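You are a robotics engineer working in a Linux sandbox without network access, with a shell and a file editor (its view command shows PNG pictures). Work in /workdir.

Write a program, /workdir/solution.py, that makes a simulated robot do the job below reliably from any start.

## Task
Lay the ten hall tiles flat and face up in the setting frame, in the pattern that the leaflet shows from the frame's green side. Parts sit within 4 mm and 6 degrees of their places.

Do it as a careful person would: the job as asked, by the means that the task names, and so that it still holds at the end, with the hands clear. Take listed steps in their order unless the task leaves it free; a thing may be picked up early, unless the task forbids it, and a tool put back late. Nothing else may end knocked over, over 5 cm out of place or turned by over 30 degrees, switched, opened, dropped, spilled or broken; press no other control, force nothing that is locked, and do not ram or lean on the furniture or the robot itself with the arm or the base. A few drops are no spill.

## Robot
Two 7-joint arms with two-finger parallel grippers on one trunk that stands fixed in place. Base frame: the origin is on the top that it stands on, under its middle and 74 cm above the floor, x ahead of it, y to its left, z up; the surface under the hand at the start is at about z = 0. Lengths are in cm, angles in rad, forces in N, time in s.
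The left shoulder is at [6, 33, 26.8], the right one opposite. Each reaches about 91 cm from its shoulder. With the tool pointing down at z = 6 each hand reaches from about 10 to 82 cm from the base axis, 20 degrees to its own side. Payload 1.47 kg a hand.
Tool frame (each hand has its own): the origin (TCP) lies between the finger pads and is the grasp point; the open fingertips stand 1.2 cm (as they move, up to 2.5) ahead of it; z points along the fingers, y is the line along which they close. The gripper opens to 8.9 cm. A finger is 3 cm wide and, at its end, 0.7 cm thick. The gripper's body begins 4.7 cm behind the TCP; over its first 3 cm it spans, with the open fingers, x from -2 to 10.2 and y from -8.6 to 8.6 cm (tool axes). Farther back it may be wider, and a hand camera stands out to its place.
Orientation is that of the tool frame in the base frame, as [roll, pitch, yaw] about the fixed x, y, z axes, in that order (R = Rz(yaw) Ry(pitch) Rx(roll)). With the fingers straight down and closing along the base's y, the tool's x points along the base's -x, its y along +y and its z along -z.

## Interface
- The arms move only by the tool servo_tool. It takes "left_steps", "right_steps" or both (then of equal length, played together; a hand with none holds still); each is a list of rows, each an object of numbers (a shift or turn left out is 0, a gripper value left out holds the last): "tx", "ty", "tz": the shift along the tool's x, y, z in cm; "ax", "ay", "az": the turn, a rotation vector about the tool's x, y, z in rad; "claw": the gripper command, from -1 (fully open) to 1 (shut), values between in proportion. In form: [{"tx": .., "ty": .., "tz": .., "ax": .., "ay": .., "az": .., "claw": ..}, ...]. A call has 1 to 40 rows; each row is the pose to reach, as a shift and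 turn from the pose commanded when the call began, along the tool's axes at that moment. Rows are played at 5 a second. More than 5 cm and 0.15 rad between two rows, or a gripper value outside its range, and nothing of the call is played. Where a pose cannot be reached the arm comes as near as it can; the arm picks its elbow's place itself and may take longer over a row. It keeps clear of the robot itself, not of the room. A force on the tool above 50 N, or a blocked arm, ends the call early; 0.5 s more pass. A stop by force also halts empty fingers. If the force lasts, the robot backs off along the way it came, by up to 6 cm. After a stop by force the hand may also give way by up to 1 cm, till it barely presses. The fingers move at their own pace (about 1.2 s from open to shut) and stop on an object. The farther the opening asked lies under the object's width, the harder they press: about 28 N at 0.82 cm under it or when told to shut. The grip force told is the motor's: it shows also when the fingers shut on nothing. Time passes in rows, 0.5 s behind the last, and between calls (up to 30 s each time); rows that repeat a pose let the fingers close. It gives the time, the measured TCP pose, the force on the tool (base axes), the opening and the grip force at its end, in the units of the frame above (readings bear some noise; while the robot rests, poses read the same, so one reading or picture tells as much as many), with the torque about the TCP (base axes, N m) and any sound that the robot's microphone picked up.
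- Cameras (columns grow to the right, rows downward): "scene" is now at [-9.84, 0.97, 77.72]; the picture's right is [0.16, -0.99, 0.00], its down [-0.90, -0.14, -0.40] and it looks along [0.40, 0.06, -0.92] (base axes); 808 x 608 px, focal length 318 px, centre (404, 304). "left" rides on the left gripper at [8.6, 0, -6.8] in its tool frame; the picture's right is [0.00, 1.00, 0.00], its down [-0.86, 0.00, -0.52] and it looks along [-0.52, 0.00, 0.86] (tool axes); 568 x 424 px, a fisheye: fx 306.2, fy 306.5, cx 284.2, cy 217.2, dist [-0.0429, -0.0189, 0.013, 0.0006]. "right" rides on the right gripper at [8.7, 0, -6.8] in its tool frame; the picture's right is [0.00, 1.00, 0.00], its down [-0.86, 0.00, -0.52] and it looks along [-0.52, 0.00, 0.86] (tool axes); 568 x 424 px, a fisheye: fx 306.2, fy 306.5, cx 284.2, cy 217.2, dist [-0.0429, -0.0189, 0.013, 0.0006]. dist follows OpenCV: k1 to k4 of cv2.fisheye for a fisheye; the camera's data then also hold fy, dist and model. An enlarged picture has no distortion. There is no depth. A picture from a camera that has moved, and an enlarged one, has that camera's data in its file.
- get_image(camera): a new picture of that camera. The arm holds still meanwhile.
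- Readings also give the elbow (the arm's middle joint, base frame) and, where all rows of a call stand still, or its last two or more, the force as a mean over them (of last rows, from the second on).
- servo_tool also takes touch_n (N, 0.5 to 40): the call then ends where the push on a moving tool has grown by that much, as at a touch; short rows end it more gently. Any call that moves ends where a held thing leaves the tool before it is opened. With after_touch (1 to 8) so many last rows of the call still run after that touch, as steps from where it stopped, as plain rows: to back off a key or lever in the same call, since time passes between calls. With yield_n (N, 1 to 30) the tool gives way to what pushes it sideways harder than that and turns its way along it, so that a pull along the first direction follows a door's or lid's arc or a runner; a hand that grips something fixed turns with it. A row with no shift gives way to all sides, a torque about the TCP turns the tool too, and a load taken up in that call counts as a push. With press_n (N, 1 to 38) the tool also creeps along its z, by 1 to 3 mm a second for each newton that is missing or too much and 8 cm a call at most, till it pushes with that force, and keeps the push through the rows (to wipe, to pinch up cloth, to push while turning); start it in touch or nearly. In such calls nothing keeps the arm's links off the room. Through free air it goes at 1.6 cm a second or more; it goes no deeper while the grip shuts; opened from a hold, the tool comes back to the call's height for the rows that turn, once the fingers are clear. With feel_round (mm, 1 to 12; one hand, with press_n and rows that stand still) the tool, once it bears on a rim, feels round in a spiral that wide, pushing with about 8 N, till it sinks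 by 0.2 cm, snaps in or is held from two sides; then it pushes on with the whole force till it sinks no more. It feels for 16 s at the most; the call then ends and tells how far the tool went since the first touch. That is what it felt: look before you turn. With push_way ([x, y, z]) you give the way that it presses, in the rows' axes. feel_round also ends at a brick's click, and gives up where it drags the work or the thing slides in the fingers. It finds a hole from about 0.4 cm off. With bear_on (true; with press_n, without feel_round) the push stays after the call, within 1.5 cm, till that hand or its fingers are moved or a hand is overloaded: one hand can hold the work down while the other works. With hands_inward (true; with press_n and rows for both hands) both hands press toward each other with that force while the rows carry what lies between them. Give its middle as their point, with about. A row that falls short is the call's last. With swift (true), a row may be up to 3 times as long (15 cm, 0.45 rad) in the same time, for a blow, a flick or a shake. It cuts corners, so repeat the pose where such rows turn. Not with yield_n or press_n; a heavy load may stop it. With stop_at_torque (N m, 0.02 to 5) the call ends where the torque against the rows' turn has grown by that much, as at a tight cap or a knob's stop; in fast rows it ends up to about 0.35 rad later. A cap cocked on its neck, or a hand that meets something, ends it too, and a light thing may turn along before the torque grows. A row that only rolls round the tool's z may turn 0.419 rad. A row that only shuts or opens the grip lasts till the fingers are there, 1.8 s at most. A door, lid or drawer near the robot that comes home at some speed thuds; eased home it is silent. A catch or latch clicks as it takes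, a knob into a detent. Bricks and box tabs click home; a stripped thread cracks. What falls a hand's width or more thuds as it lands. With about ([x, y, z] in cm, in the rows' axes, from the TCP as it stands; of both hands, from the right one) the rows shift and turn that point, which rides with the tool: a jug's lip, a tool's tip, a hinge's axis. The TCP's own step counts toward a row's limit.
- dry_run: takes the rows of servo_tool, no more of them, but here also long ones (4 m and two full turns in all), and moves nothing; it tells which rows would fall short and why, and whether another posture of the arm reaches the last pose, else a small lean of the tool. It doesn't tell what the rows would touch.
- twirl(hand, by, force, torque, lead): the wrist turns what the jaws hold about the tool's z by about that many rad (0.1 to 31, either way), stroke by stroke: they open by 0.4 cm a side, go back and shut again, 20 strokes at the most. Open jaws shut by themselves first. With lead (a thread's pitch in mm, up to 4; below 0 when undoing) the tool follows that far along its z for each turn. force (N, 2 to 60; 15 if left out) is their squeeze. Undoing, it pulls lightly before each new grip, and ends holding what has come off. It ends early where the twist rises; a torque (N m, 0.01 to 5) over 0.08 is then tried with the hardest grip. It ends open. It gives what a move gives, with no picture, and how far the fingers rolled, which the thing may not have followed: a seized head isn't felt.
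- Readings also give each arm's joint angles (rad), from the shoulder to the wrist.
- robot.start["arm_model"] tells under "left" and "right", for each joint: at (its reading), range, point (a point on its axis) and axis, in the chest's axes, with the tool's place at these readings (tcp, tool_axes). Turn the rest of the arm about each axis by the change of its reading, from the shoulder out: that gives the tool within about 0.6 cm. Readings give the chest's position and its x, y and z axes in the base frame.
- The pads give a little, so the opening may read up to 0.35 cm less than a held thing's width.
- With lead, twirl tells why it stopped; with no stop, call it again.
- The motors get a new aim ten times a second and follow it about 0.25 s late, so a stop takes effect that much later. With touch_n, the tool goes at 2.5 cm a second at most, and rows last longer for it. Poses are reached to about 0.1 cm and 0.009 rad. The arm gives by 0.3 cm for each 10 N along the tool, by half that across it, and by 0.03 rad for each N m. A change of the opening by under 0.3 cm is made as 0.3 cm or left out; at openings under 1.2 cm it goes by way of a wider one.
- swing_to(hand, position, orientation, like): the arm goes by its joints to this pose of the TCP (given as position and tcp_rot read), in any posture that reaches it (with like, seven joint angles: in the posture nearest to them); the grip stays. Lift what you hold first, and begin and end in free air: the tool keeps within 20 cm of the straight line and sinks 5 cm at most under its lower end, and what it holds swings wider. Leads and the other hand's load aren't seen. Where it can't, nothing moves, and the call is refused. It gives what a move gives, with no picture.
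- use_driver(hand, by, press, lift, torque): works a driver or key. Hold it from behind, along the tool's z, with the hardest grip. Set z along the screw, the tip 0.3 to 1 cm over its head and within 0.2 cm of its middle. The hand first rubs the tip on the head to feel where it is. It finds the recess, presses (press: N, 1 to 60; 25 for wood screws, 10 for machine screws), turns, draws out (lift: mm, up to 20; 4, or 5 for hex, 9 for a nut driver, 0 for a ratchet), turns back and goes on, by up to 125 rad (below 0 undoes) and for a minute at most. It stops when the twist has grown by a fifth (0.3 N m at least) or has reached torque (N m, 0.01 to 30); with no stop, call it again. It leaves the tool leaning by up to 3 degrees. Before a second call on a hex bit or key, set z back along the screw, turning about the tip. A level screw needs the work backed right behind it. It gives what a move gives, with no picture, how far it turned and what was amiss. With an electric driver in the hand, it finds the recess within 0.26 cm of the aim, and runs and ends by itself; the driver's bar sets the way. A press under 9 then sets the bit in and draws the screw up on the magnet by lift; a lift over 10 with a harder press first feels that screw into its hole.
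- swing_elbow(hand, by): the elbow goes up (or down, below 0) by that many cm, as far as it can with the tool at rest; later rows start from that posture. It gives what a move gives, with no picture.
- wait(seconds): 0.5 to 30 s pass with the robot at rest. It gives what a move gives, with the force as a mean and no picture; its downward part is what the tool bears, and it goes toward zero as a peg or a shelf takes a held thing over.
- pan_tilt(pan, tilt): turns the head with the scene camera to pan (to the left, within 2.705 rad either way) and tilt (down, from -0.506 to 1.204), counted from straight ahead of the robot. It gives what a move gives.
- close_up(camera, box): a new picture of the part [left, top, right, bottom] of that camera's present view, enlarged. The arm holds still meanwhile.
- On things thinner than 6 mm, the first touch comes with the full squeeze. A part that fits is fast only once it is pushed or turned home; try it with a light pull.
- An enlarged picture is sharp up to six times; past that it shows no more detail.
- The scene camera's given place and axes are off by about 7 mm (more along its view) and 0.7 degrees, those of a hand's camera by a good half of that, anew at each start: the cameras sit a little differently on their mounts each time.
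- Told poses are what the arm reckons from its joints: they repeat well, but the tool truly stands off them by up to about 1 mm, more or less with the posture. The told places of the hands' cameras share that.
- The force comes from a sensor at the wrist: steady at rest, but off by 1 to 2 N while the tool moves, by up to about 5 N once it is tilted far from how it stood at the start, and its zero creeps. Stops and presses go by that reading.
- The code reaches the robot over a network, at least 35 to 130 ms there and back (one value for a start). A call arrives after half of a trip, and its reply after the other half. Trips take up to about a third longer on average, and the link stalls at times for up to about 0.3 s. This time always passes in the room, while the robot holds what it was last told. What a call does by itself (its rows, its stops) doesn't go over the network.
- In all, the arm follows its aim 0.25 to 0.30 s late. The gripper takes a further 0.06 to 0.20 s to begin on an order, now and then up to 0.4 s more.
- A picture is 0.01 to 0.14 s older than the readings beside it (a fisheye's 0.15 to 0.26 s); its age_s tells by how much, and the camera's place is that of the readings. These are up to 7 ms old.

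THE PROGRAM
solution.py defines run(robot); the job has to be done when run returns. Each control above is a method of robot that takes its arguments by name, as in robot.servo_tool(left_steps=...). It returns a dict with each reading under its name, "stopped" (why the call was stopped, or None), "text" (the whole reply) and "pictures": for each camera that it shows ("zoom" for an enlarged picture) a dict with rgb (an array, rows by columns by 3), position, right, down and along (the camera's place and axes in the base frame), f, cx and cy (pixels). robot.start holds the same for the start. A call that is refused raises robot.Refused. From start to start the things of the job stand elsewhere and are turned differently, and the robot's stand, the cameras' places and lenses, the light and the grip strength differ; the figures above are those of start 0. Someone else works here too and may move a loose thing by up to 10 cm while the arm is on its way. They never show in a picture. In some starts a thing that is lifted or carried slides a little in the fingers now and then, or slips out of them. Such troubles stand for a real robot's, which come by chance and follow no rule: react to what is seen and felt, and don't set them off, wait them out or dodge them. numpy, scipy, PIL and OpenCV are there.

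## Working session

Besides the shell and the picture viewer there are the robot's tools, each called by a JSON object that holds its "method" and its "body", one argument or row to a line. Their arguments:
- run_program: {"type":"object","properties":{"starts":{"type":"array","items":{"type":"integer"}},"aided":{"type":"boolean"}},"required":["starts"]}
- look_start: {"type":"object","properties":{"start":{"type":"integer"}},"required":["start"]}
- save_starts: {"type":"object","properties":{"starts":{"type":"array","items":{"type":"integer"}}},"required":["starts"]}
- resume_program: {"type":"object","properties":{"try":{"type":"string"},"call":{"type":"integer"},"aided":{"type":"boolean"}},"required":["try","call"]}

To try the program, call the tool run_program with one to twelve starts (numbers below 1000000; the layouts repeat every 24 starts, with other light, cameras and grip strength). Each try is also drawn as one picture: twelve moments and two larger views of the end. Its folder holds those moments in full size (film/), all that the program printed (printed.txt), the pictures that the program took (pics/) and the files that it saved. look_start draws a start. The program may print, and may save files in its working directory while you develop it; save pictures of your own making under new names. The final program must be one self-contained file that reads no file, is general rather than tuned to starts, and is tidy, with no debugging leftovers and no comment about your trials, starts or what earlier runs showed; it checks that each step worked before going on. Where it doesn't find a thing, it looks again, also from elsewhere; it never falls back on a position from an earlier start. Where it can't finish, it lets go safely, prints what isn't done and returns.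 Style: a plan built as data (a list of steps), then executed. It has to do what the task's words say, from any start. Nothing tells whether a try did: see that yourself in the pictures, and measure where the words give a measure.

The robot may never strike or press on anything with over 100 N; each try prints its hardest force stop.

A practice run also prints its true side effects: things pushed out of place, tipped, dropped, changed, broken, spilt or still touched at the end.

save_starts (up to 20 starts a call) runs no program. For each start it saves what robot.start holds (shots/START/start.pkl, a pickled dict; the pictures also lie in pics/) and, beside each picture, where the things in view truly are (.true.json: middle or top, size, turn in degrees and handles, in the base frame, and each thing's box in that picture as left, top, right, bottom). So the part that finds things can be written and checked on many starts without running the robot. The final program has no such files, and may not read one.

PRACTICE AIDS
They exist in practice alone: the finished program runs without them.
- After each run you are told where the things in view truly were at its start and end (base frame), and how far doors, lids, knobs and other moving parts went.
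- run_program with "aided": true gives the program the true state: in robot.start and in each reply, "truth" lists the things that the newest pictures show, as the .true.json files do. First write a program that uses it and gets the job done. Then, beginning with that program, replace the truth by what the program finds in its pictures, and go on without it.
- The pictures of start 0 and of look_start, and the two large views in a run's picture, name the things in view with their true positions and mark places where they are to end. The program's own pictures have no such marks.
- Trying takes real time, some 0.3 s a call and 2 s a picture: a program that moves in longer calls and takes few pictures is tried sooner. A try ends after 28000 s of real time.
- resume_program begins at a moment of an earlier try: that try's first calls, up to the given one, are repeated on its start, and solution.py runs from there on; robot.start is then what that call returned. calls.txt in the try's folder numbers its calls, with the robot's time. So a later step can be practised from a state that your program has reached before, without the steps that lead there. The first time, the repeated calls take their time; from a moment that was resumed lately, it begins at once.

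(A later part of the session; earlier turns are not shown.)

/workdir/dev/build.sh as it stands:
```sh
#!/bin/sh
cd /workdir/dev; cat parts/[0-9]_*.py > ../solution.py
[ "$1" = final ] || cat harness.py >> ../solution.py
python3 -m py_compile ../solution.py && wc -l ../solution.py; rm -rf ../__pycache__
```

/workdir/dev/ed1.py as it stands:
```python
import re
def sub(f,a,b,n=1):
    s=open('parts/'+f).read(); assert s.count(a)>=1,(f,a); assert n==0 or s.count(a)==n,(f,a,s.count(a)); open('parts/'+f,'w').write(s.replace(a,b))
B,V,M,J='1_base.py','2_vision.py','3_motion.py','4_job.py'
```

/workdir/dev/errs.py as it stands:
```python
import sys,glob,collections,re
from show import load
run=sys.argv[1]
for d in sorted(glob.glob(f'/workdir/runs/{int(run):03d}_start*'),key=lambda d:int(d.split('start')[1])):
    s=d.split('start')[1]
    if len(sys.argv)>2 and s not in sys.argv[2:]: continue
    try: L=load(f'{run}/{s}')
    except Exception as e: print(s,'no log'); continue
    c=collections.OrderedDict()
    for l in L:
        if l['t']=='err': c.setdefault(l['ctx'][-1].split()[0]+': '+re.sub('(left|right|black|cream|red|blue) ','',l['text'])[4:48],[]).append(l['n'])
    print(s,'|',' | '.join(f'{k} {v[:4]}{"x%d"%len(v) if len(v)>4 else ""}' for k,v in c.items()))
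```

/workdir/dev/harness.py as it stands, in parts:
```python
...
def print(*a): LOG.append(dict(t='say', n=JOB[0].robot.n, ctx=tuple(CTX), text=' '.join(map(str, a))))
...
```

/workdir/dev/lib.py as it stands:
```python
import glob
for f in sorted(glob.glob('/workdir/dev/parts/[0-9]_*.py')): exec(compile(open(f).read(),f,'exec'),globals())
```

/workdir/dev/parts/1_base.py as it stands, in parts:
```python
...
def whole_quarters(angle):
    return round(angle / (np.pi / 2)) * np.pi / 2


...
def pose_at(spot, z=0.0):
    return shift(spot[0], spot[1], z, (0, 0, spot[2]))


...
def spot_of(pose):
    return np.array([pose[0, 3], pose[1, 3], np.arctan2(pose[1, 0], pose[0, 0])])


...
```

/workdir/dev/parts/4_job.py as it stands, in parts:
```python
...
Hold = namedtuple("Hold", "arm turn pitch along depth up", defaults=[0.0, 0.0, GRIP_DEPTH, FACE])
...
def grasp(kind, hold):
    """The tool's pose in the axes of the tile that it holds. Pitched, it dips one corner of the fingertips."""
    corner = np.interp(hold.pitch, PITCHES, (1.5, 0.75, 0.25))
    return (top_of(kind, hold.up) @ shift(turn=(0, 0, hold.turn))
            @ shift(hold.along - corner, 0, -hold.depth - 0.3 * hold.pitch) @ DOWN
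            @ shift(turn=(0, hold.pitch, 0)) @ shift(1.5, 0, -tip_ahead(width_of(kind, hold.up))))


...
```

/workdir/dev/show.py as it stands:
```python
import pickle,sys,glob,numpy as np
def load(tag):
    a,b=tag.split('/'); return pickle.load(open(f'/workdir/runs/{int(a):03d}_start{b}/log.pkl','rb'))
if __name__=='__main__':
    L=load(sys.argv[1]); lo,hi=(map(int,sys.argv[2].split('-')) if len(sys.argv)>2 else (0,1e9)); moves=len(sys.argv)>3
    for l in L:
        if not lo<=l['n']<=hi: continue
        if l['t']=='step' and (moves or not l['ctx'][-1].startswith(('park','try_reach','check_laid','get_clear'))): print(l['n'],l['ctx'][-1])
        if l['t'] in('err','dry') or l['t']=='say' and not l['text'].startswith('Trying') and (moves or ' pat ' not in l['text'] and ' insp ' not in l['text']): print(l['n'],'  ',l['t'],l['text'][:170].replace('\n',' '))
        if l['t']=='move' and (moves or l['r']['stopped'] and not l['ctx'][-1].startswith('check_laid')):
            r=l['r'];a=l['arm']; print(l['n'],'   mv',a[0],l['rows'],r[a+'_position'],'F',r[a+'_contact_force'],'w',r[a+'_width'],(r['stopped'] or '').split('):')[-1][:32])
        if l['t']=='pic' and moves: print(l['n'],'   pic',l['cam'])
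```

```bash
cd /workdir/dev; python3 - <<'EOF'
from lib import *
for h,s in ((90,180),(0,180),(270,180),(0,0)):
    hold,seat=Hold(None,np.radians(h)),Hold(None,np.radians(s)); held=np.linalg.inv(grasp('blue',hold))
    for name,turn in (('now',whole_quarters(spot_of(np.linalg.inv(grasp('blue',seat)@held))[2])),('fixed',whole_quarters(spot_of(grasp('blue',seat)@held)[2]))):
        tool=pose_at((0,0,turn))@np.linalg.inv(held); print(h,s,name,'off planned seat: %.2f'%np.abs(tool-grasp('blue',seat)).max(),end=' | ')
    print()
EOF
grep -n "turn" parts/4_job.py | sed -n '1,200p' | grep -n -i "seat_tool\|laid\[slot\]\|whole_q"
```

```text
90 180 now off planned seat: 2.00 | 90 180 fixed off planned seat: 0.00 | 
0 180 now off planned seat: 0.00 | 0 180 fixed off planned seat: 0.00 | 
270 180 now off planned seat: 2.00 | 270 180 fixed off planned seat: 0.00 | 
0 0 now off planned seat: 0.00 | 0 0 fixed off planned seat: 0.00 | 
101:758:            quarters = whole_quarters(turned)
105:846:    def seat_tool(self, arm, slot, turn, offset, bottom):
109:857:            hover = self.seat_tool(arm, slot, turn, offset, LIFT)
110:868:        arm.move(self.seat_tool(arm, slot, turn, offset, LAID_Z + 1.0))
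111:869:        tool = self.seat_tool(arm, slot, turn, offset, RAIL_Z + 0.25)
114:879:        turn = whole_quarters(spot_of(np.linalg.inv(grasp(arm.load.kind, seat) @ arm.load.held))[2])
116:885:            goal = self.seat_tool(arm, slot, turn, offset, bottom)
117:894:        work.laid[slot] = work.in_frame(arm.tool @ arm.load.held) - (0, 0, turn)
```

```bash
cd /workdir/dev; python3 - <<'EOF'
exec(open('ed1.py').read())
sub(J,"turn = whole_quarters(spot_of(np.linalg.inv(grasp(arm.load.kind, seat) @ arm.load.held))[2])","turn = whole_quarters(spot_of(grasp(arm.load.kind, seat) @ arm.load.held)[2])")
EOF
./build.sh; python3 show.py 25/2403 | grep " err\|say" | grep -v "no way\| pat \| insp " | cut -c1-150
```

```text
2108 ../solution.py
94    err the red tile is not where it was
446    err the blue tile slipped out of the fingers
605    say All ten tiles are laid.
```

{"method": "run_program", "body": {
  "starts": [2403,2427,2418,2419,2420,2421],
  "aided": true
}}

```text
start 2403: the program ran to its end; ended at 516 s after 379 calls; force stops 0; side effects: none; picture: runs/026_start2403/film.png
truly, at the start (base frame, cm): tile setting frame middle [30.1, -37.9, 1.3], turned 175.0 degrees; red flower tile middle [38.8, -58.7, 0.8], turned -166.0 degrees; black mitred tile middle [30.5, -12.8, 0.8], turned 18.0 degrees; black mitred tile middle [8.2, -52.6, 0.8], turned 60.0 degrees; cream mitred tile middle [27.9, -81.7, 0.8], turned -175.0 degrees; cream mitred tile middle [51.4, 7.3, 0.8], turned 143.0 degrees; blue flower tile middle [38.7, -4.4, 0.8], turned 76.0 degrees; cream mitred tile middle [5.6, -18.3, 0.8], turned -107.0 degrees; cream mitred tile middle [13.4, -67.1, 0.8], turned 110.0 degrees; black mitred tile middle [27.7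, 3.8, 0.8], turned 105.0 degrees; black mitred tile middle [31.0, -64.1, 0.8], turned -103.0 degrees; tile sealer tub middle [66.0, 27.0, 3.8], turned -76.0 degrees; hall tile leaflet middle [58.4, -35.4, 13.3], turned -93.0 degrees
truly, at the end (base frame, cm): tile setting frame middle [30.1, -37.9, 1.3], turned 175.0 degrees; red flower tile middle [35.6, -38.5, 2.7], turned -96.0 degrees; black mitred tile middle [39.4, -38.7, 2.7], turned 85.0 degrees; black mitred tile middle [25.2, -33.8, 2.7], turned 175.0 degrees; cream mitred tile middle [35.9, -34.7, 2.7], turned 175.0 degrees; cream mitred tile middle [28.6, -37.9, 2.7], turned 85.0 degrees; blue flower tile middle [24.9, -37.5, 2.7], turned -5.0 degrees; cream mitred tile middle [24.6, -41.4, 2.7], turned -5.0 degrees; cream mitred tile middle [31.8, -38.2, 2.7], turned -95.0 degrees; black mitred tile middle [21.1, -37.3, 2.7], turned -95.0 degrees; black mitred tile middle [35.5, -42.4, 2.7], turned -5.0 degrees
GOOD 9 worst 0.30 1.0 laid 10 dry 53 cpu 21 setbacks 0 []

start 2427: the program ran to its end; ended at 577 s after 416 calls; force stops 0; side effects: none; picture: runs/026_start2427/film.png
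truly, at the start (base frame, cm): tile setting frame middle [30.1, -37.9, 1.3], turned 175.0 degrees; red flower tile middle [38.8, -58.7, 0.8], turned -166.0 degrees; black mitred tile middle [30.5, -12.8, 0.8], turned 18.0 degrees; black mitred tile middle [8.2, -52.6, 0.8], turned 60.0 degrees; cream mitred tile middle [27.9, -81.7, 0.8], turned -175.0 degrees; cream mitred tile middle [51.4, 7.3, 0.8], turned 143.0 degrees; blue flower tile middle [38.7, -4.4, 0.8], turned 76.0 degrees; cream mitred tile middle [5.6, -18.3, 0.8], turned -107.0 degrees; cream mitred tile middle [13.4, -67.1, 0.8], turned 110.0 degrees; black mitred tile middle [27.7, 3.8, 0.8], turned 105.0 degrees; black mitred tile middle [31.0, -64.1, 0.8], turned -103.0 degrees; tile sealer tub middle [66.0, 27.0, 3.8], turned -76.0 degrees; hall tile leaflet middle [58.4, -35.4, 13.3], turned -93.0 degrees
truly, at the end (base frame, cm): tile setting frame middle [30.1, -37.9, 1.3], turned 175.0 degrees; red flower tile middle [35.6, -38.5, 2.7], turned -94.0 degrees; black mitred tile middle [39.4, -38.7, 2.7], turned 85.0 degrees; black mitred tile middle [25.4, -33.6, 2.7], turned 175.0 degrees; cream mitred tile middle [36.0, -34.6, 2.7], turned 175.0 degrees; cream mitred tile middle [28.7, -37.9, 2.7], turned 85.0 degrees; blue flower tile middle [25.0, -37.3, 2.7], turned -5.0 degrees; cream mitred tile middle [24.5, -41.3, 2.7], turned -5.0 degrees; cream mitred tile middle [31.8, -38.0, 2.7], turned -95.0 degrees; black mitred tile middle [35.5, -42.3, 2.7], turned -5.0 degrees; black mitred tile middle [21.1, -37.2, 2.7], turned -94.0 degrees
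GOOD 10 worst 0.37 1.0 laid 10 dry 63 cpu 23 setbacks 2 []

start 2418: the program ran to its end; ended at 610 s after 422 calls; force stops 0; side effects: none; picture: runs/026_start2418/film.png
truly, at the start (base frame, cm): tile setting frame middle [27.4, -14.7, 1.3], turned 47.0 degrees; red flower tile middle [37.0, -48.8, 0.8], turned 97.0 degrees; black mitred tile middle [20.0, 24.7, 0.8], turned 13.0 degrees; black mitred tile middle [52.0, -40.6, 0.8], turned 98.0 degrees; cream mitred tile middle [57.4, -53.1, 0.8], turned 126.0 degrees; cream mitred tile middle [0.7, 13.5, 0.8], turned 143.0 degrees; blue flower tile middle [36.0, 9.2, 0.8], turned 105.0 degrees; cream mitred tile middle [6.4, -19.5, 0.8], turned 137.0 degrees; cream mitred tile middle [38.1, -30.1, 0.8], turned -146.0 degrees; black mitred tile middle [19.6, 9.8, 0.8], turned 101.0 degrees; black mitred tile middle [60.0, -33.7, 0.8], turned 10.0 degrees; hall tile leaflet middle [66.1, -1.4, 13.3], turned -47.0 degrees
truly, at the end (base frame, cm): tile setting frame middle [27.4, -14.7, 1.3], turned 47.0 degrees; red flower tile middle [23.6, -18.6, 2.7], turned 137.0 degrees; black mitred tile middle [34.0, -13.3, 2.7], turned 46.0 degrees; black mitred tile middle [20.9, -15.9, 2.7], turned -133.0 degrees; cream mitred tile middle [26.5, -21.2, 2.7], turned 47.0 degrees; cream mitred tile middle [28.6, -13.6, 2.7], turned -43.0 degrees; blue flower tile middle [31.1, -10.7, 2.7], turned 47.0 degrees; cream mitred tile middle [28.3, -8.1, 2.7], turned -133.0 degrees; cream mitred tile middle [26.3, -15.9, 2.7], turned 137.0 degrees; black mitred tile middle [21.0, -21.4, 2.7], turned -43.0 degrees; black mitred tile middle [33.7, -7.9, 2.7], turned 137.0 degrees
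GOOD 10 worst 0.15 1.0 laid 10 dry 66 cpu 40 setbacks 2 []

start 2419: the program ran to its end; ended at 529 s after 385 calls; force stops 0; side effects: none; picture: runs/026_start2419/film.png
truly, at the start (base frame, cm): tile setting frame middle [34.4, -3.4, 1.3], turned -99.0 degrees; red flower tile middle [13.3, -7.0, 0.8], turned -169.0 degrees; black mitred tile middle [40.0, 20.4, 0.8], turned -71.0 degrees; black mitred tile middle [32.9, -32.0, 0.8], turned 104.0 degrees; cream mitred tile middle [35.7, -22.7, 0.8], turned 172.0 degrees; cream mitred tile middle [12.2, 49.4, 0.8], turned 129.0 degrees; blue flower tile middle [34.5, 33.0, 0.8], turned 77.0 degrees; cream mitred tile middle [28.2, 47.0, 0.8], turned -163.0 degrees; cream mitred tile middle [9.5, -19.4, 0.8], turned -154.0 degrees; black mitred tile middle [18.9, 21.9, 0.8], turned -99.0 degrees; black mitred tile middle [49.4, -33.9, 0.8], turned -86.0 degrees; hall tile leaflet middle [62.7, -1.2, 13.3], turned -91.0 degrees
truly, at the end (base frame, cm): tile setting frame middle [34.4, -3.4, 1.3], turned -99.0 degrees; red flower tile middle [35.3, 2.1, 2.7], turned 171.0 degrees; black mitred tile middle [36.0, 5.8, 2.7], turned 171.0 degrees; black mitred tile middle [39.1, 1.4, 2.7], turned 80.0 degrees; cream mitred tile middle [34.6, -1.8, 2.7], turned -8.0 degrees; cream mitred tile middle [34.3, -4.9, 2.7], turned 171.0 degrees; blue flower tile middle [33.7, -8.7, 2.7], turned -9.0 degrees; cream mitred tile middle [31.5, 2.6, 2.7], turned -99.0 degrees; cream mitred tile middle [37.5, -9.2, 2.7], turned 81.0 degrees; black mitred tile middle [29.9, -7.9, 2.7], turned -99.0 degrees; black mitred tile middle [33.3, -12.5, 2.7], turned -9.0 degrees
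GOOD 10 worst 0.35 1.0 laid 10 dry 55 cpu 25 setbacks 0 []

start 2420: the program ran to its end; ended at 579 s after 433 calls; force stops 0; side effects: none; picture: runs/026_start2420/film.png
truly, at the start (base frame, cm): tile setting frame middle [34.7, 10.6, 1.3], turned -80.0 degrees; red flower tile middle [43.1, -11.7, 0.8], turned 64.0 degrees; black mitred tile middle [27.5, 44.1, 0.8], turned 117.0 degrees; black mitred tile middle [5.2, -18.5, 0.8], turned -156.0 degrees; cream mitred tile middle [5.0, 10.6, 0.8], turned -30.0 degrees; cream mitred tile middle [43.4, 60.7, 0.8], turned 128.0 degrees; blue flower tile middle [36.4, 45.2, 0.8], turned -155.0 degrees; cream mitred tile middle [22.1, 62.5, 0.8], turned 11.0 degrees; cream mitred tile middle [30.1, -20.8, 0.8], turned 139.0 degrees; black mitred tile middle [15.5, 13.5, 0.8], turned -105.0 degrees; black mitred tile middle [54.5, -12.9, 0.8], turned 166.0 degrees; hall tile leaflet middle [59.3, 24.5, 13.3], turned -89.0 degrees
truly, at the end (base frame, cm): tile setting frame middle [34.7, 10.6, 1.3], turned -80.0 degrees; red flower tile middle [33.9, 16.1, 2.7], turned 99.0 degrees; black mitred tile middle [36.4, 1.7, 2.7], turned 9.0 degrees; black mitred tile middle [31.9, 4.8, 2.7], turned -80.0 degrees; cream mitred tile middle [39.5, 6.0, 2.7], turned 100.0 degrees; cream mitred tile middle [35.1, 9.2, 2.7], turned -170.0 degrees; blue flower tile middle [35.7, 5.4, 2.7], turned 99.0 degrees; cream mitred tile middle [30.1, 15.3, 2.7], turned -80.0 degrees; cream mitred tile middle [34.7, 12.1, 2.7], turned 10.0 degrees; black mitred tile middle [33.2, 19.9, 2.7], turned -170.0 degrees; black mitred tile middle [37.7, 16.7, 2.7], turned 100.0 degrees
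GOOD 10 worst 0.27 1.0 laid 10 dry 89 cpu 38 setbacks 1 []

start 2421: the program ran to its end; ended at 610 s after 412 calls; force stops 0; side effects: none; picture: runs/026_start2421/film.png
truly, at the start (base frame, cm): tile setting frame middle [38.2, -9.8, 1.3], turned -53.0 degrees; red flower tile middle [63.2, -25.7, 0.8], turned -148.0 degrees; black mitred tile middle [16.8, -17.0, 0.8], turned 175.0 degrees; black mitred tile middle [66.9, -42.0, 0.8], turned -15.0 degrees; cream mitred tile middle [23.7, -39.2, 0.8], turned -178.0 degrees; cream mitred tile middle [29.0, 20.3, 0.8], turned -125.0 degrees; blue flower tile middle [10.0, 3.0, 0.8], turned -38.0 degrees; cream mitred tile middle [-4.7, 11.6, 0.8], turned -174.0 degrees; cream mitred tile middle [48.1, -39.8, 0.8], turned 144.0 degrees; black mitred tile middle [27.1, -23.0, 0.8], turned 149.0 degrees; black mitred tile middle [31.9, -52.0, 0.8], turned -67.0 degrees; hall tile leaflet middle [61.2, 1.3, 13.3], turned -41.0 degrees
truly, at the end (base frame, cm): tile setting frame middle [38.2, -9.8, 1.3], turned -53.0 degrees; red flower tile middle [35.0, -5.2, 2.7], turned -53.0 degrees; black mitred tile middle [38.4, -16.4, 2.7], turned -53.0 degrees; black mitred tile middle [38.0, -2.9, 2.7], turned 127.0 degrees; cream mitred tile middle [44.4, -11.6, 2.7], turned 127.0 degrees; cream mitred tile middle [31.9, -7.7, 2.7], turned -54.0 degrees; blue flower tile middle [41.5, -13.9, 2.7], turned -53.0 degrees; cream mitred tile middle [39.1, -11.0, 2.7], turned -143.0 degrees; cream mitred tile middle [37.3, -8.4, 2.7], turned 37.0 degrees; black mitred tile middle [32.5, -2.3, 2.7], turned -143.0 degrees; black mitred tile middle [43.8, -16.9, 2.7], turned 37.0 degrees
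GOOD 10 worst 0.29 1.0 laid 10 dry 64 cpu 49 setbacks 7 []
```

```bash
cd /workdir/dev; python3 errs.py 026 | cut -c1-420; python3 show.py 26/2421 | grep -v "force on the tool chang" | cut -c1-170 | grep -B2 " err" | head -40
```

```text
2403 | 
2418 | take: arm falls short of the tile [200] | set_in: tile slipped out of the fingers [217]
2419 | 
2420 | take: fingers met something beside the tile [45]
2421 | take: grip on the tile failed [148] | set_in: arm has no way there [236] | put_down: arm has no way there [236, 236, 236, 236]x5
2427 | take: tile lies otherwise than it seemed [211] | set_in: arm has no way there [237]
126 set_in left-right r/0/0.0
141 take cream(29.2,19.6,1.6 t0 face s0.96) r/180/0.0
148    err the grip on the cream tile failed
--
224 take cream(-4.3,11.8,1.6 t0 face s0.96) l/0/0.0
236 set_in right-left l/0/0.0
236    err the left arm has no way there
236 put_down l [15.0, 12.0, 5.5]
236    err the left arm has no way there
236 put_down l [15.0, 12.0, 4.7]
236    err the left arm has no way there
236 put_down l [6.0, 12.0, 0.8]
236    err the left arm has no way there
236 put_down l [15.0, 12.0, 0.0]
236    err the left arm has no way there
236 put_down l [15.0, 12.0, 0.8]
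236    err the left arm has no way there
```

```bash
cd /workdir/dev; ls; wc -l parts/*; cat build.sh; cat ed1.py
```

```text
base.py
build.sh
data.py
ed1.py
errs.py
exp1.py
exp2.py
exp3.py
exp4.py
exp5.py
final_022.py
final_024.py
geo.py
grid0.png
grid1.png
grid2.png
grid3.png
harness.py
held12.pkl
layouts.py
lib.py
meas.py
motion0.py
parts
parts_v1
parts_v2
parts_v3
pics.py
show.py
survey.py
t1.py
t10.py
t11.py
t12.py
t13.py
t14.py
t15.py
t16.py
t17.py
t18.py
t19.py
t2.py
t20.py
t21.py
t22.py
t23.py
t24.py
t25.py
t26.py
t27.py
t28.py
t29.py
t3.py
t30.py
t31.py
t32.py
t33.py
t34.py
t35.py
t4.py
t5.py
t6.py
t7.py
t8.py
t9.py
truth.py
util.py
v.png
v2.png
   210 parts/1_base.py
   579 parts/2_vision.py
   292 parts/3_motion.py
   944 parts/4_job.py
  2025 total
#!/bin/sh
cd /workdir/dev; cat parts/[0-9]_*.py > ../solution.py
[ "$1" = final ] || cat harness.py >> ../solution.py
python3 -m py_compile ../solution.py && wc -l ../solution.py; rm -rf ../__pycache__
import re
def sub(f,a,b,n=1):
    s=open('parts/'+f).read(); assert s.count(a)>=1,(f,a); assert n==0 or s.count(a)==n,(f,a,s.count(a)); open('parts/'+f,'w').write(s.replace(a,b))
B,V,M,J='1_base.py','2_vision.py','3_motion.py','4_job.py'
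```

```bash
cd /workdir/dev; cat parts/3_motion.py
```

```text
# ---------------------------------------------------------------------------- the robot and the room
FULL_OPENING = 8.88
SHOULDER_Z, UPPER_ARM, FOREARM = 26.8, 29.8, 35.1
WRIST_BEHIND, WRIST_ASIDE = 24.7, 7.6
WRIST_RANGE, ROLL_LIMIT = (12.0, 64.7), 3.2
BASE_RADIUS, POST_RADIUS = 6.3, 6.0
ROW_SHIFT, ROW_TURN = 3.5, 0.13
DOWN = shift(turn=(np.pi, 0, 0))

# The hand as balls (x, y, z, radius) in the tool's axes: fingers, knuckles, body, wrist, camera.
HAND = np.array([(0, 2.5, 0.5, 1.8), (0, -2.5, 0.5, 1.8), (0, 3.8, -3, 2.2), (0, -3.8, -3, 2.2),
                 (0, 5, -6.5, 2.6), (0, -5, -6.5, 2.6), (0, 2.5, -10, 3.8), (0, -2.5, -10, 3.8),
                 (0, 0, -15, 4.6), (0, 0, -20, 4.6), (0, 0, -25, 5), (8.8, 0, -8, 3), (6, 0, -12, 2.8)])
FINGER_BALLS = 4
POST = np.array([(0, 0, z, 5.0) for z in range(0, 30, 4)]
                + [(-2 - 0.18 * (z - 28), 0, z, 3.5) for z in range(30, 84, 4)])


def ball_gaps(balls, others):
    apart = np.linalg.norm(balls[..., None, :3] - others[:, :3], axis=-1) - balls[..., None, 3] - others[:, 3]
    return apart.min((-1, -2))


class Room:
    """What the arms have to keep clear of by themselves: the leaflet, the tub, the frame and the walls."""

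    def __init__(self):
        self.leaflet = self.tub = self.frame = None
        self.table = []

    def clearance(self, balls):
        """The least distance of each set of balls (n, m, 4) from the room; the fingers may be at the frame."""
        points, apart = balls[..., :3], [np.full(balls.shape[:-1], 99.0)]
        if self.leaflet is not None:
            x, y, z = np.moveaxis(carry(np.linalg.inv(pose_at(self.leaflet)), points), -1, 0)
            front = z * np.sin(SHEET_LEAN) - (y + SHEET_FOOT) * np.cos(SHEET_LEAN)
            across = np.max([front, y - SHEET_FOOT, z - SHEET_LENGTH * np.cos(SHEET_LEAN) - 0.5], 0)
            apart.append(np.hypot(np.maximum(across, 0), np.maximum(np.abs(x) - SHEET_WIDTH / 2, 0)))
        if self.tub is not None:
            aside = np.linalg.norm(points[..., :2] - self.tub, axis=-1) - TUB_RADIUS - 1
            apart.append(np.hypot(np.maximum(aside, 0), np.maximum(points[..., 2] - TUB_HEIGHT, 0)))
        if self.frame is not None:
            outside = np.abs(carry(np.linalg.inv(pose_at(self.frame)), points)) - (*RAILS, LAID_Z)
            apart.append(np.linalg.norm(np.maximum(outside, 0), axis=-1))
            apart[-1][..., :FINGER_BALLS] = 99.0
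        for (normal, offset), beyond in zip(self.table, (0, 12, 12)):
            apart.append(offset + beyond - points[..., :2] @ normal)
        return (np.min(apart, 0) - balls[..., 3]).min(-1)


class Arm:
    """One arm. A posture is (bearing, radius, height, roll, lean x, lean y) of the tool about the arm's base."""

    def __init__(self, robot, readings, name, room):
        self.robot, self.readings, self.name, self.room = robot, readings, name, room
        self.side = 1 if name == "left" else -1
        self.base = np.add(readings["arm_model"][name]["point"][0][:2], readings["chest position"][:2])
        self.parked = np.array([-0.4 * self.side, 22, 56, 0, 0, 0])
        self.other = None
        self.aim = self.tool
        self.mount, self.tint, self.calibrated = np.zeros(6), None, False
        self.doubted_mount = np.full(6, np.inf)  # a poor fit, which counts once the next one repeats it
        self.load = None

    @property
    def tool(self):
        pose = shift(*self.readings[self.name + "_position"])
        pose[:3, :3] = Rotation.from_euler("xyz", self.readings[self.name + "_tcp_rot"]).as_matrix()
        return pose

    @property
    def opening(self):
        return self.readings[self.name + "_width"]

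    @property
    def force(self):
        return np.array(self.readings[self.name + "_contact_force"])

    @property
    def has_lost_load(self):
        return self.load is not None and self.opening < self.load.width - 0.4

    @property
    def is_parked(self):
        return np.linalg.norm((self.aim - self.poses_of(self.parked)[0])[:3, 3]) < 1

    @property
    def joints(self):
        return self.readings[self.name + "_joint angles"]

    @property
    def posture(self):
        return self.posture_of(self.aim, self.side * self.joints[6])

    def posture_of(self, pose, roll_near=0.0):
        up = -pose[:3, 2]
        lean = up[:2] / np.sinc(np.arccos(np.clip(up[2], -1, 1)) / np.pi)
        yaw = spot_of(shift(turn=(lean[1], -lean[0], 0)) @ pose)[2]
        out = pose[:2, 3] - self.base
        bearing = np.arctan2(out[1], out[0])
        return np.array([bearing, np.hypot(*out), pose[2, 3], roll_near + wrap(yaw - bearing - roll_near), *lean])

    def poses_of(self, postures):
        bearing, radius, height, roll, lean_x, lean_y = np.atleast_2d(postures).T
        poses = np.tile(np.eye(4), (len(roll), 1, 1))
        turn = (Rotation.from_rotvec(np.column_stack([-lean_y, lean_x, 0 * roll]))
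                * Rotation.from_rotvec(np.outer(bearing + roll, (0, 0, 1))))
        poses[:, :3, :3] = turn.as_matrix() @ DOWN[:3, :3]
        poses[:, :3, 3] = raised(self.base + radius[:, None] * heading(bearing), height)
        return poses

    def body(self, poses):
        """For each tool pose, the balls of the hand, those of the links, and the wrist's reach from the shoulder."""
        hand = np.tile(HAND, (len(poses), 1, 1))
        hand[..., :3] = HAND[:, :3] @ poses[:, :3, :3].swapaxes(1, 2) + poses[:, None, :3, 3]
        shoulder, along = np.array([*self.base, SHOULDER_Z]), poses[:, :3, 2]
        flange = poses[:, :3, 3] - WRIST_BEHIND * along
        outward = (flange - shoulder) * (1, 1, 0)
        outward /= np.linalg.norm(outward, axis=1, keepdims=True) + 1e-9
        aside = outward - along * (outward * along).sum(1, keepdims=True)
        wrist = flange - WRIST_ASIDE * aside / np.linalg.norm(aside, axis=1, keepdims=True)
        far, high = ((wrist - shoulder) * outward).sum(1), wrist[:, 2] - SHOULDER_Z
        reach = np.linalg.norm(wrist - shoulder, axis=1) * np.sign(far)
        bend = (UPPER_ARM ** 2 + reach ** 2 - FOREARM ** 2) / (2 * UPPER_ARM * np.abs(reach) + 1e-9)
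        rise = (np.arctan2(high, far) + np.arccos(np.clip(bend, -1, 1)))[:, None]
        elbow = shoulder + UPPER_ARM * (outward * np.cos(rise) + np.sin(rise) * (0, 0, 1))
        links = [raised(wrist + share * (elbow - wrist), 5.5 + 4 * share) for share in np.linspace(0, 1, 6)]
        links += [raised(shoulder + share * (elbow - shoulder), 8.0) for share in (0.35, 0.7)]
        return hand, np.stack(links, 1), reach

    def column(self, shoulder):
        return np.array([(*self.base, z, BASE_RADIUS) for z in range(0, 20, 4)] + [(*self.base, SHOULDER_Z, shoulder)])

    def margins(self, poses, other_posture=None):
        """For each tool pose, the room left to the things round the robot, and to its own body and reach."""
        hand, links, reach = self.body(poses)
        other = self.other.body(self.other.poses_of(self.other.parked if other_posture is None else other_posture))
        whole = np.concatenate([hand, links], 1)
        fixed = np.vstack([POST, self.other.column(11.2), other[0][0], other[1][0] - (0, 0, 0, 3)])
        own = np.min([ball_gaps(hand, np.vstack([fixed, self.column(9.0)])), ball_gaps(links[:, :3], fixed) + 1,
                      8 * (reach - WRIST_RANGE[0]), 2 * (WRIST_RANGE[1] - reach)], 0)
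        over_table = (links[..., 2] - links[..., 3]).min(1)
        return np.minimum(self.room.clearance(whole), over_table), own

    def suits(self, poses):
        """Whether the arm is likely to reach each pose, and safely."""
        room, own = self.margins(np.asarray(poses))
        return (room > 1.0) & (own > 0.0)

    # ------------------------------------------------------------------------ paths
    @staticmethod
    def rows_between(start, end):
        change = end - start
        length = np.linalg.norm([change[0] * max(start[1], end[1]), change[1], change[2]])
        turn = np.hypot(change[0] + change[3], np.hypot(change[4], change[5]))
        return max(length / ROW_SHIFT, turn / ROW_TURN)

    def sweep(self, corners):
        """The tool poses of the rows that lead through these postures."""
        legs = [np.linspace(a, b, int(self.rows_between(a, b)) + 2)[1:] for a, b in zip(corners, corners[1:])]
        return self.poses_of(np.vstack(legs))

    def line(self, end, step=2.0, start=None):
        """The tool poses of the rows that lead straight to a pose."""
        start = self.aim if start is None else start
        change = np.linalg.inv(start) @ end
        turn = Rotation.from_matrix(change[:3, :3]).as_rotvec()
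        count = int(max(np.linalg.norm(change[:3, 3]) / step, np.linalg.norm(turn) / ROW_TURN)) + 1
        return [start @ shift(*share * change[:3, 3], turn=share * turn) for share in np.arange(1, count + 1) / count]

    def detours(self, start, goal):
        """Lists of postures from start to goal, the shortest first."""
        low, random = min(start[2], goal[2]), np.random.default_rng(0)
        ways = [[start, goal]]
        for radius, height in itertools.product((23, 30, 38, 48), (0, 16, 24, 38)):
            out, back = start.copy(), goal.copy()
            out[1:3] = back[1:3] = radius, max(height, low)
            ways += [[start, *vias, goal] for vias in ([(out + back) / 2], [out], [back], [out, back])]
        for count in (1, 2) * 120:
            vias = [start + share * (goal - start) for share in np.sort(random.uniform(0, 1, count))]
            for via in vias:
                via += random.normal(0, (0.25, 8, 8, 0.7, 0, 0))
                via[1:4] = np.clip(via[1:4], (21, low, -3), (70, 56, 3))
                via[4:] *= random.uniform(0.3, 1)
            ways.append([start, *vias, goal])
        return sorted(ways, key=lambda way: sum(self.rows_between(a, b) + 0.3 * abs(a[2] - b[2]) + 1
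                                                for a, b in zip(way, way[1:])))

    def route(self, pose, then=()):
        """Rows to a pose that keep clear of everything, with the poses `then` in reach afterwards; or None."""
        start, goal = self.posture, self.posture_of(pose)
        goals = [goal + (0, 0, 0, turn, 0, 0) for turn in (0, -2 * np.pi, 2 * np.pi)
                 if abs(goal[3] + turn) < ROLL_LIMIT]
        other = self.other.posture
        room_at_ends, own_at_ends = np.min(self.margins(np.array([self.aim, pose]), other), 1)
        for goal in sorted(goals, key=lambda goal: abs(goal[3] - start[3]) + 3 * abs(goal[3])):
            for wanted in (3.0, 0.5):
                asked = 0
                for way in self.detours(start, goal):
                    poses = self.sweep(way)
                    room, own = self.margins(poses, other)
                    if room.min() > min(wanted + 1, room_at_ends - 0.3) and own.min() > min(wanted, own_at_ends - 0.3):
                        if self.in_reach([*poses[::-max(2, len(poses) // 28 + 1)][::-1], *then]):
                            return poses
                        asked += 1
                        if asked == 2:
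                            break
        return None

    # ------------------------------------------------------------------------ moves
    def rows(self, poses, opening=None):
        rows, last = [], np.zeros(3)
        for change in np.linalg.inv(self.aim) @ np.asarray(poses):
            turn = Rotation.from_matrix(change[:3, :3]).as_rotvec()
            the_long_way = turn * (1 - 2 * np.pi / max(np.linalg.norm(turn), 1e-9))
            last = the_long_way if turn @ last < -2 else turn
            rows.append(dict(zip(("tx", "ty", "tz", "ax", "ay", "az"), np.r_[change[:3, 3], last].tolist())))
            if opening is not None:
                rows[-1]["claw"] = float(np.clip(1 - 2 * opening / FULL_OPENING, -1, 1))
        return {self.name + "_steps": rows}

    def in_reach(self, poses):
        try:
            return self.robot.dry_run(**self.rows(poses))["text"].startswith("every row is in reach")
        except self.robot.Refused:
            return False

    def follow(self, poses, opening=None, **guard):
        """Plays the rows; tells whether the tool got to their end."""
        for first in range(0, len(poses), 40):
            part = poses[first:first + 40]
            self.readings.update(self.robot.servo_tool(**self.rows(part, opening), **guard))
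            off = np.linalg.inv(part[-1]) @ self.tool
            if (self.readings["stopped"] or np.linalg.norm(off[:3, 3]) > 0.6
                    or Rotation.from_matrix(off[:3, :3]).magnitude() > 0.05):
                self.aim = self.tool
                return False
            self.aim = part[-1]
        return True

    def check_load(self):
        if self.has_lost_load:
            raise Setback(f"the {self.load.kind} tile slipped out of the fingers")

    def go(self, poses, opening=None):
        """Plays the rows, and insists on getting to their end with what is held."""
        arrived = self.follow(poses, opening)
        self.check_load()
        if not arrived:
            raise Setback(f"the {self.name} arm did not get to the end of its move")

    def move(self, pose, opening=None, step=2.0):
        self.go(self.line(pose, step), opening)

    def swing_home(self):
        """Goes by the joints to the parked pose, with the shoulder and the wrist untwisted."""
        pose = self.poses_of(self.parked)[0]
        turns = Rotation.from_matrix(pose[:3, :3]).as_euler("xyz")
        untwisted = [float(self.parked[0]), -0.5, 0, 1.48, 0, 2.17, 0]
        self.readings.update(self.robot.swing_to(hand=self.name, position=pose[:3, 3].tolist(),
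                                                 orientation=turns.tolist(), like=untwisted))
        self.aim = self.tool

    def feel(self, pose, touch=4.0, step=0.4):
        """Goes gently to a pose; tells whether it got there without touching anything."""
        return self.follow(self.line(pose, step), touch_n=touch)

    def rub(self, path, idle):
        """Draws the tool level along a path of offsets, bearing down with 5 N more than the reading `idle`."""
        origin = self.aim[:2, 3]
        for number, part in enumerate(np.array_split(path, len(path) // 9 + 1)):
            if number and self.force[2] - idle < 1.5 and self.feel(lifted(self.aim, -1.0), step=0.2):
                return
            pressed = lifted(self.aim, np.clip(0.03 * (self.force[2] - idle - 5), -0.15, 0.1))
            if not self.follow([pressed] + [shift(*origin + offset - pressed[:2, 3]) @ pressed for offset in part],
                               touch_n=16.0):
                return

    def grip(self, opening):
        self.follow([self.aim] * 2, opening)

    def look(self):
        """The hand camera's view, once the arm has come to rest."""
        self.readings.update(self.robot.wait(seconds=0.5))
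        self.aim = self.tool
        picture = self.robot.get_image(camera=self.name)["pictures"][self.name]
        view = View(picture, self.tint, self.mount)
        view.hide_gripper(self.tool, self.opening)
        self.tint = view.tint
        return view
```

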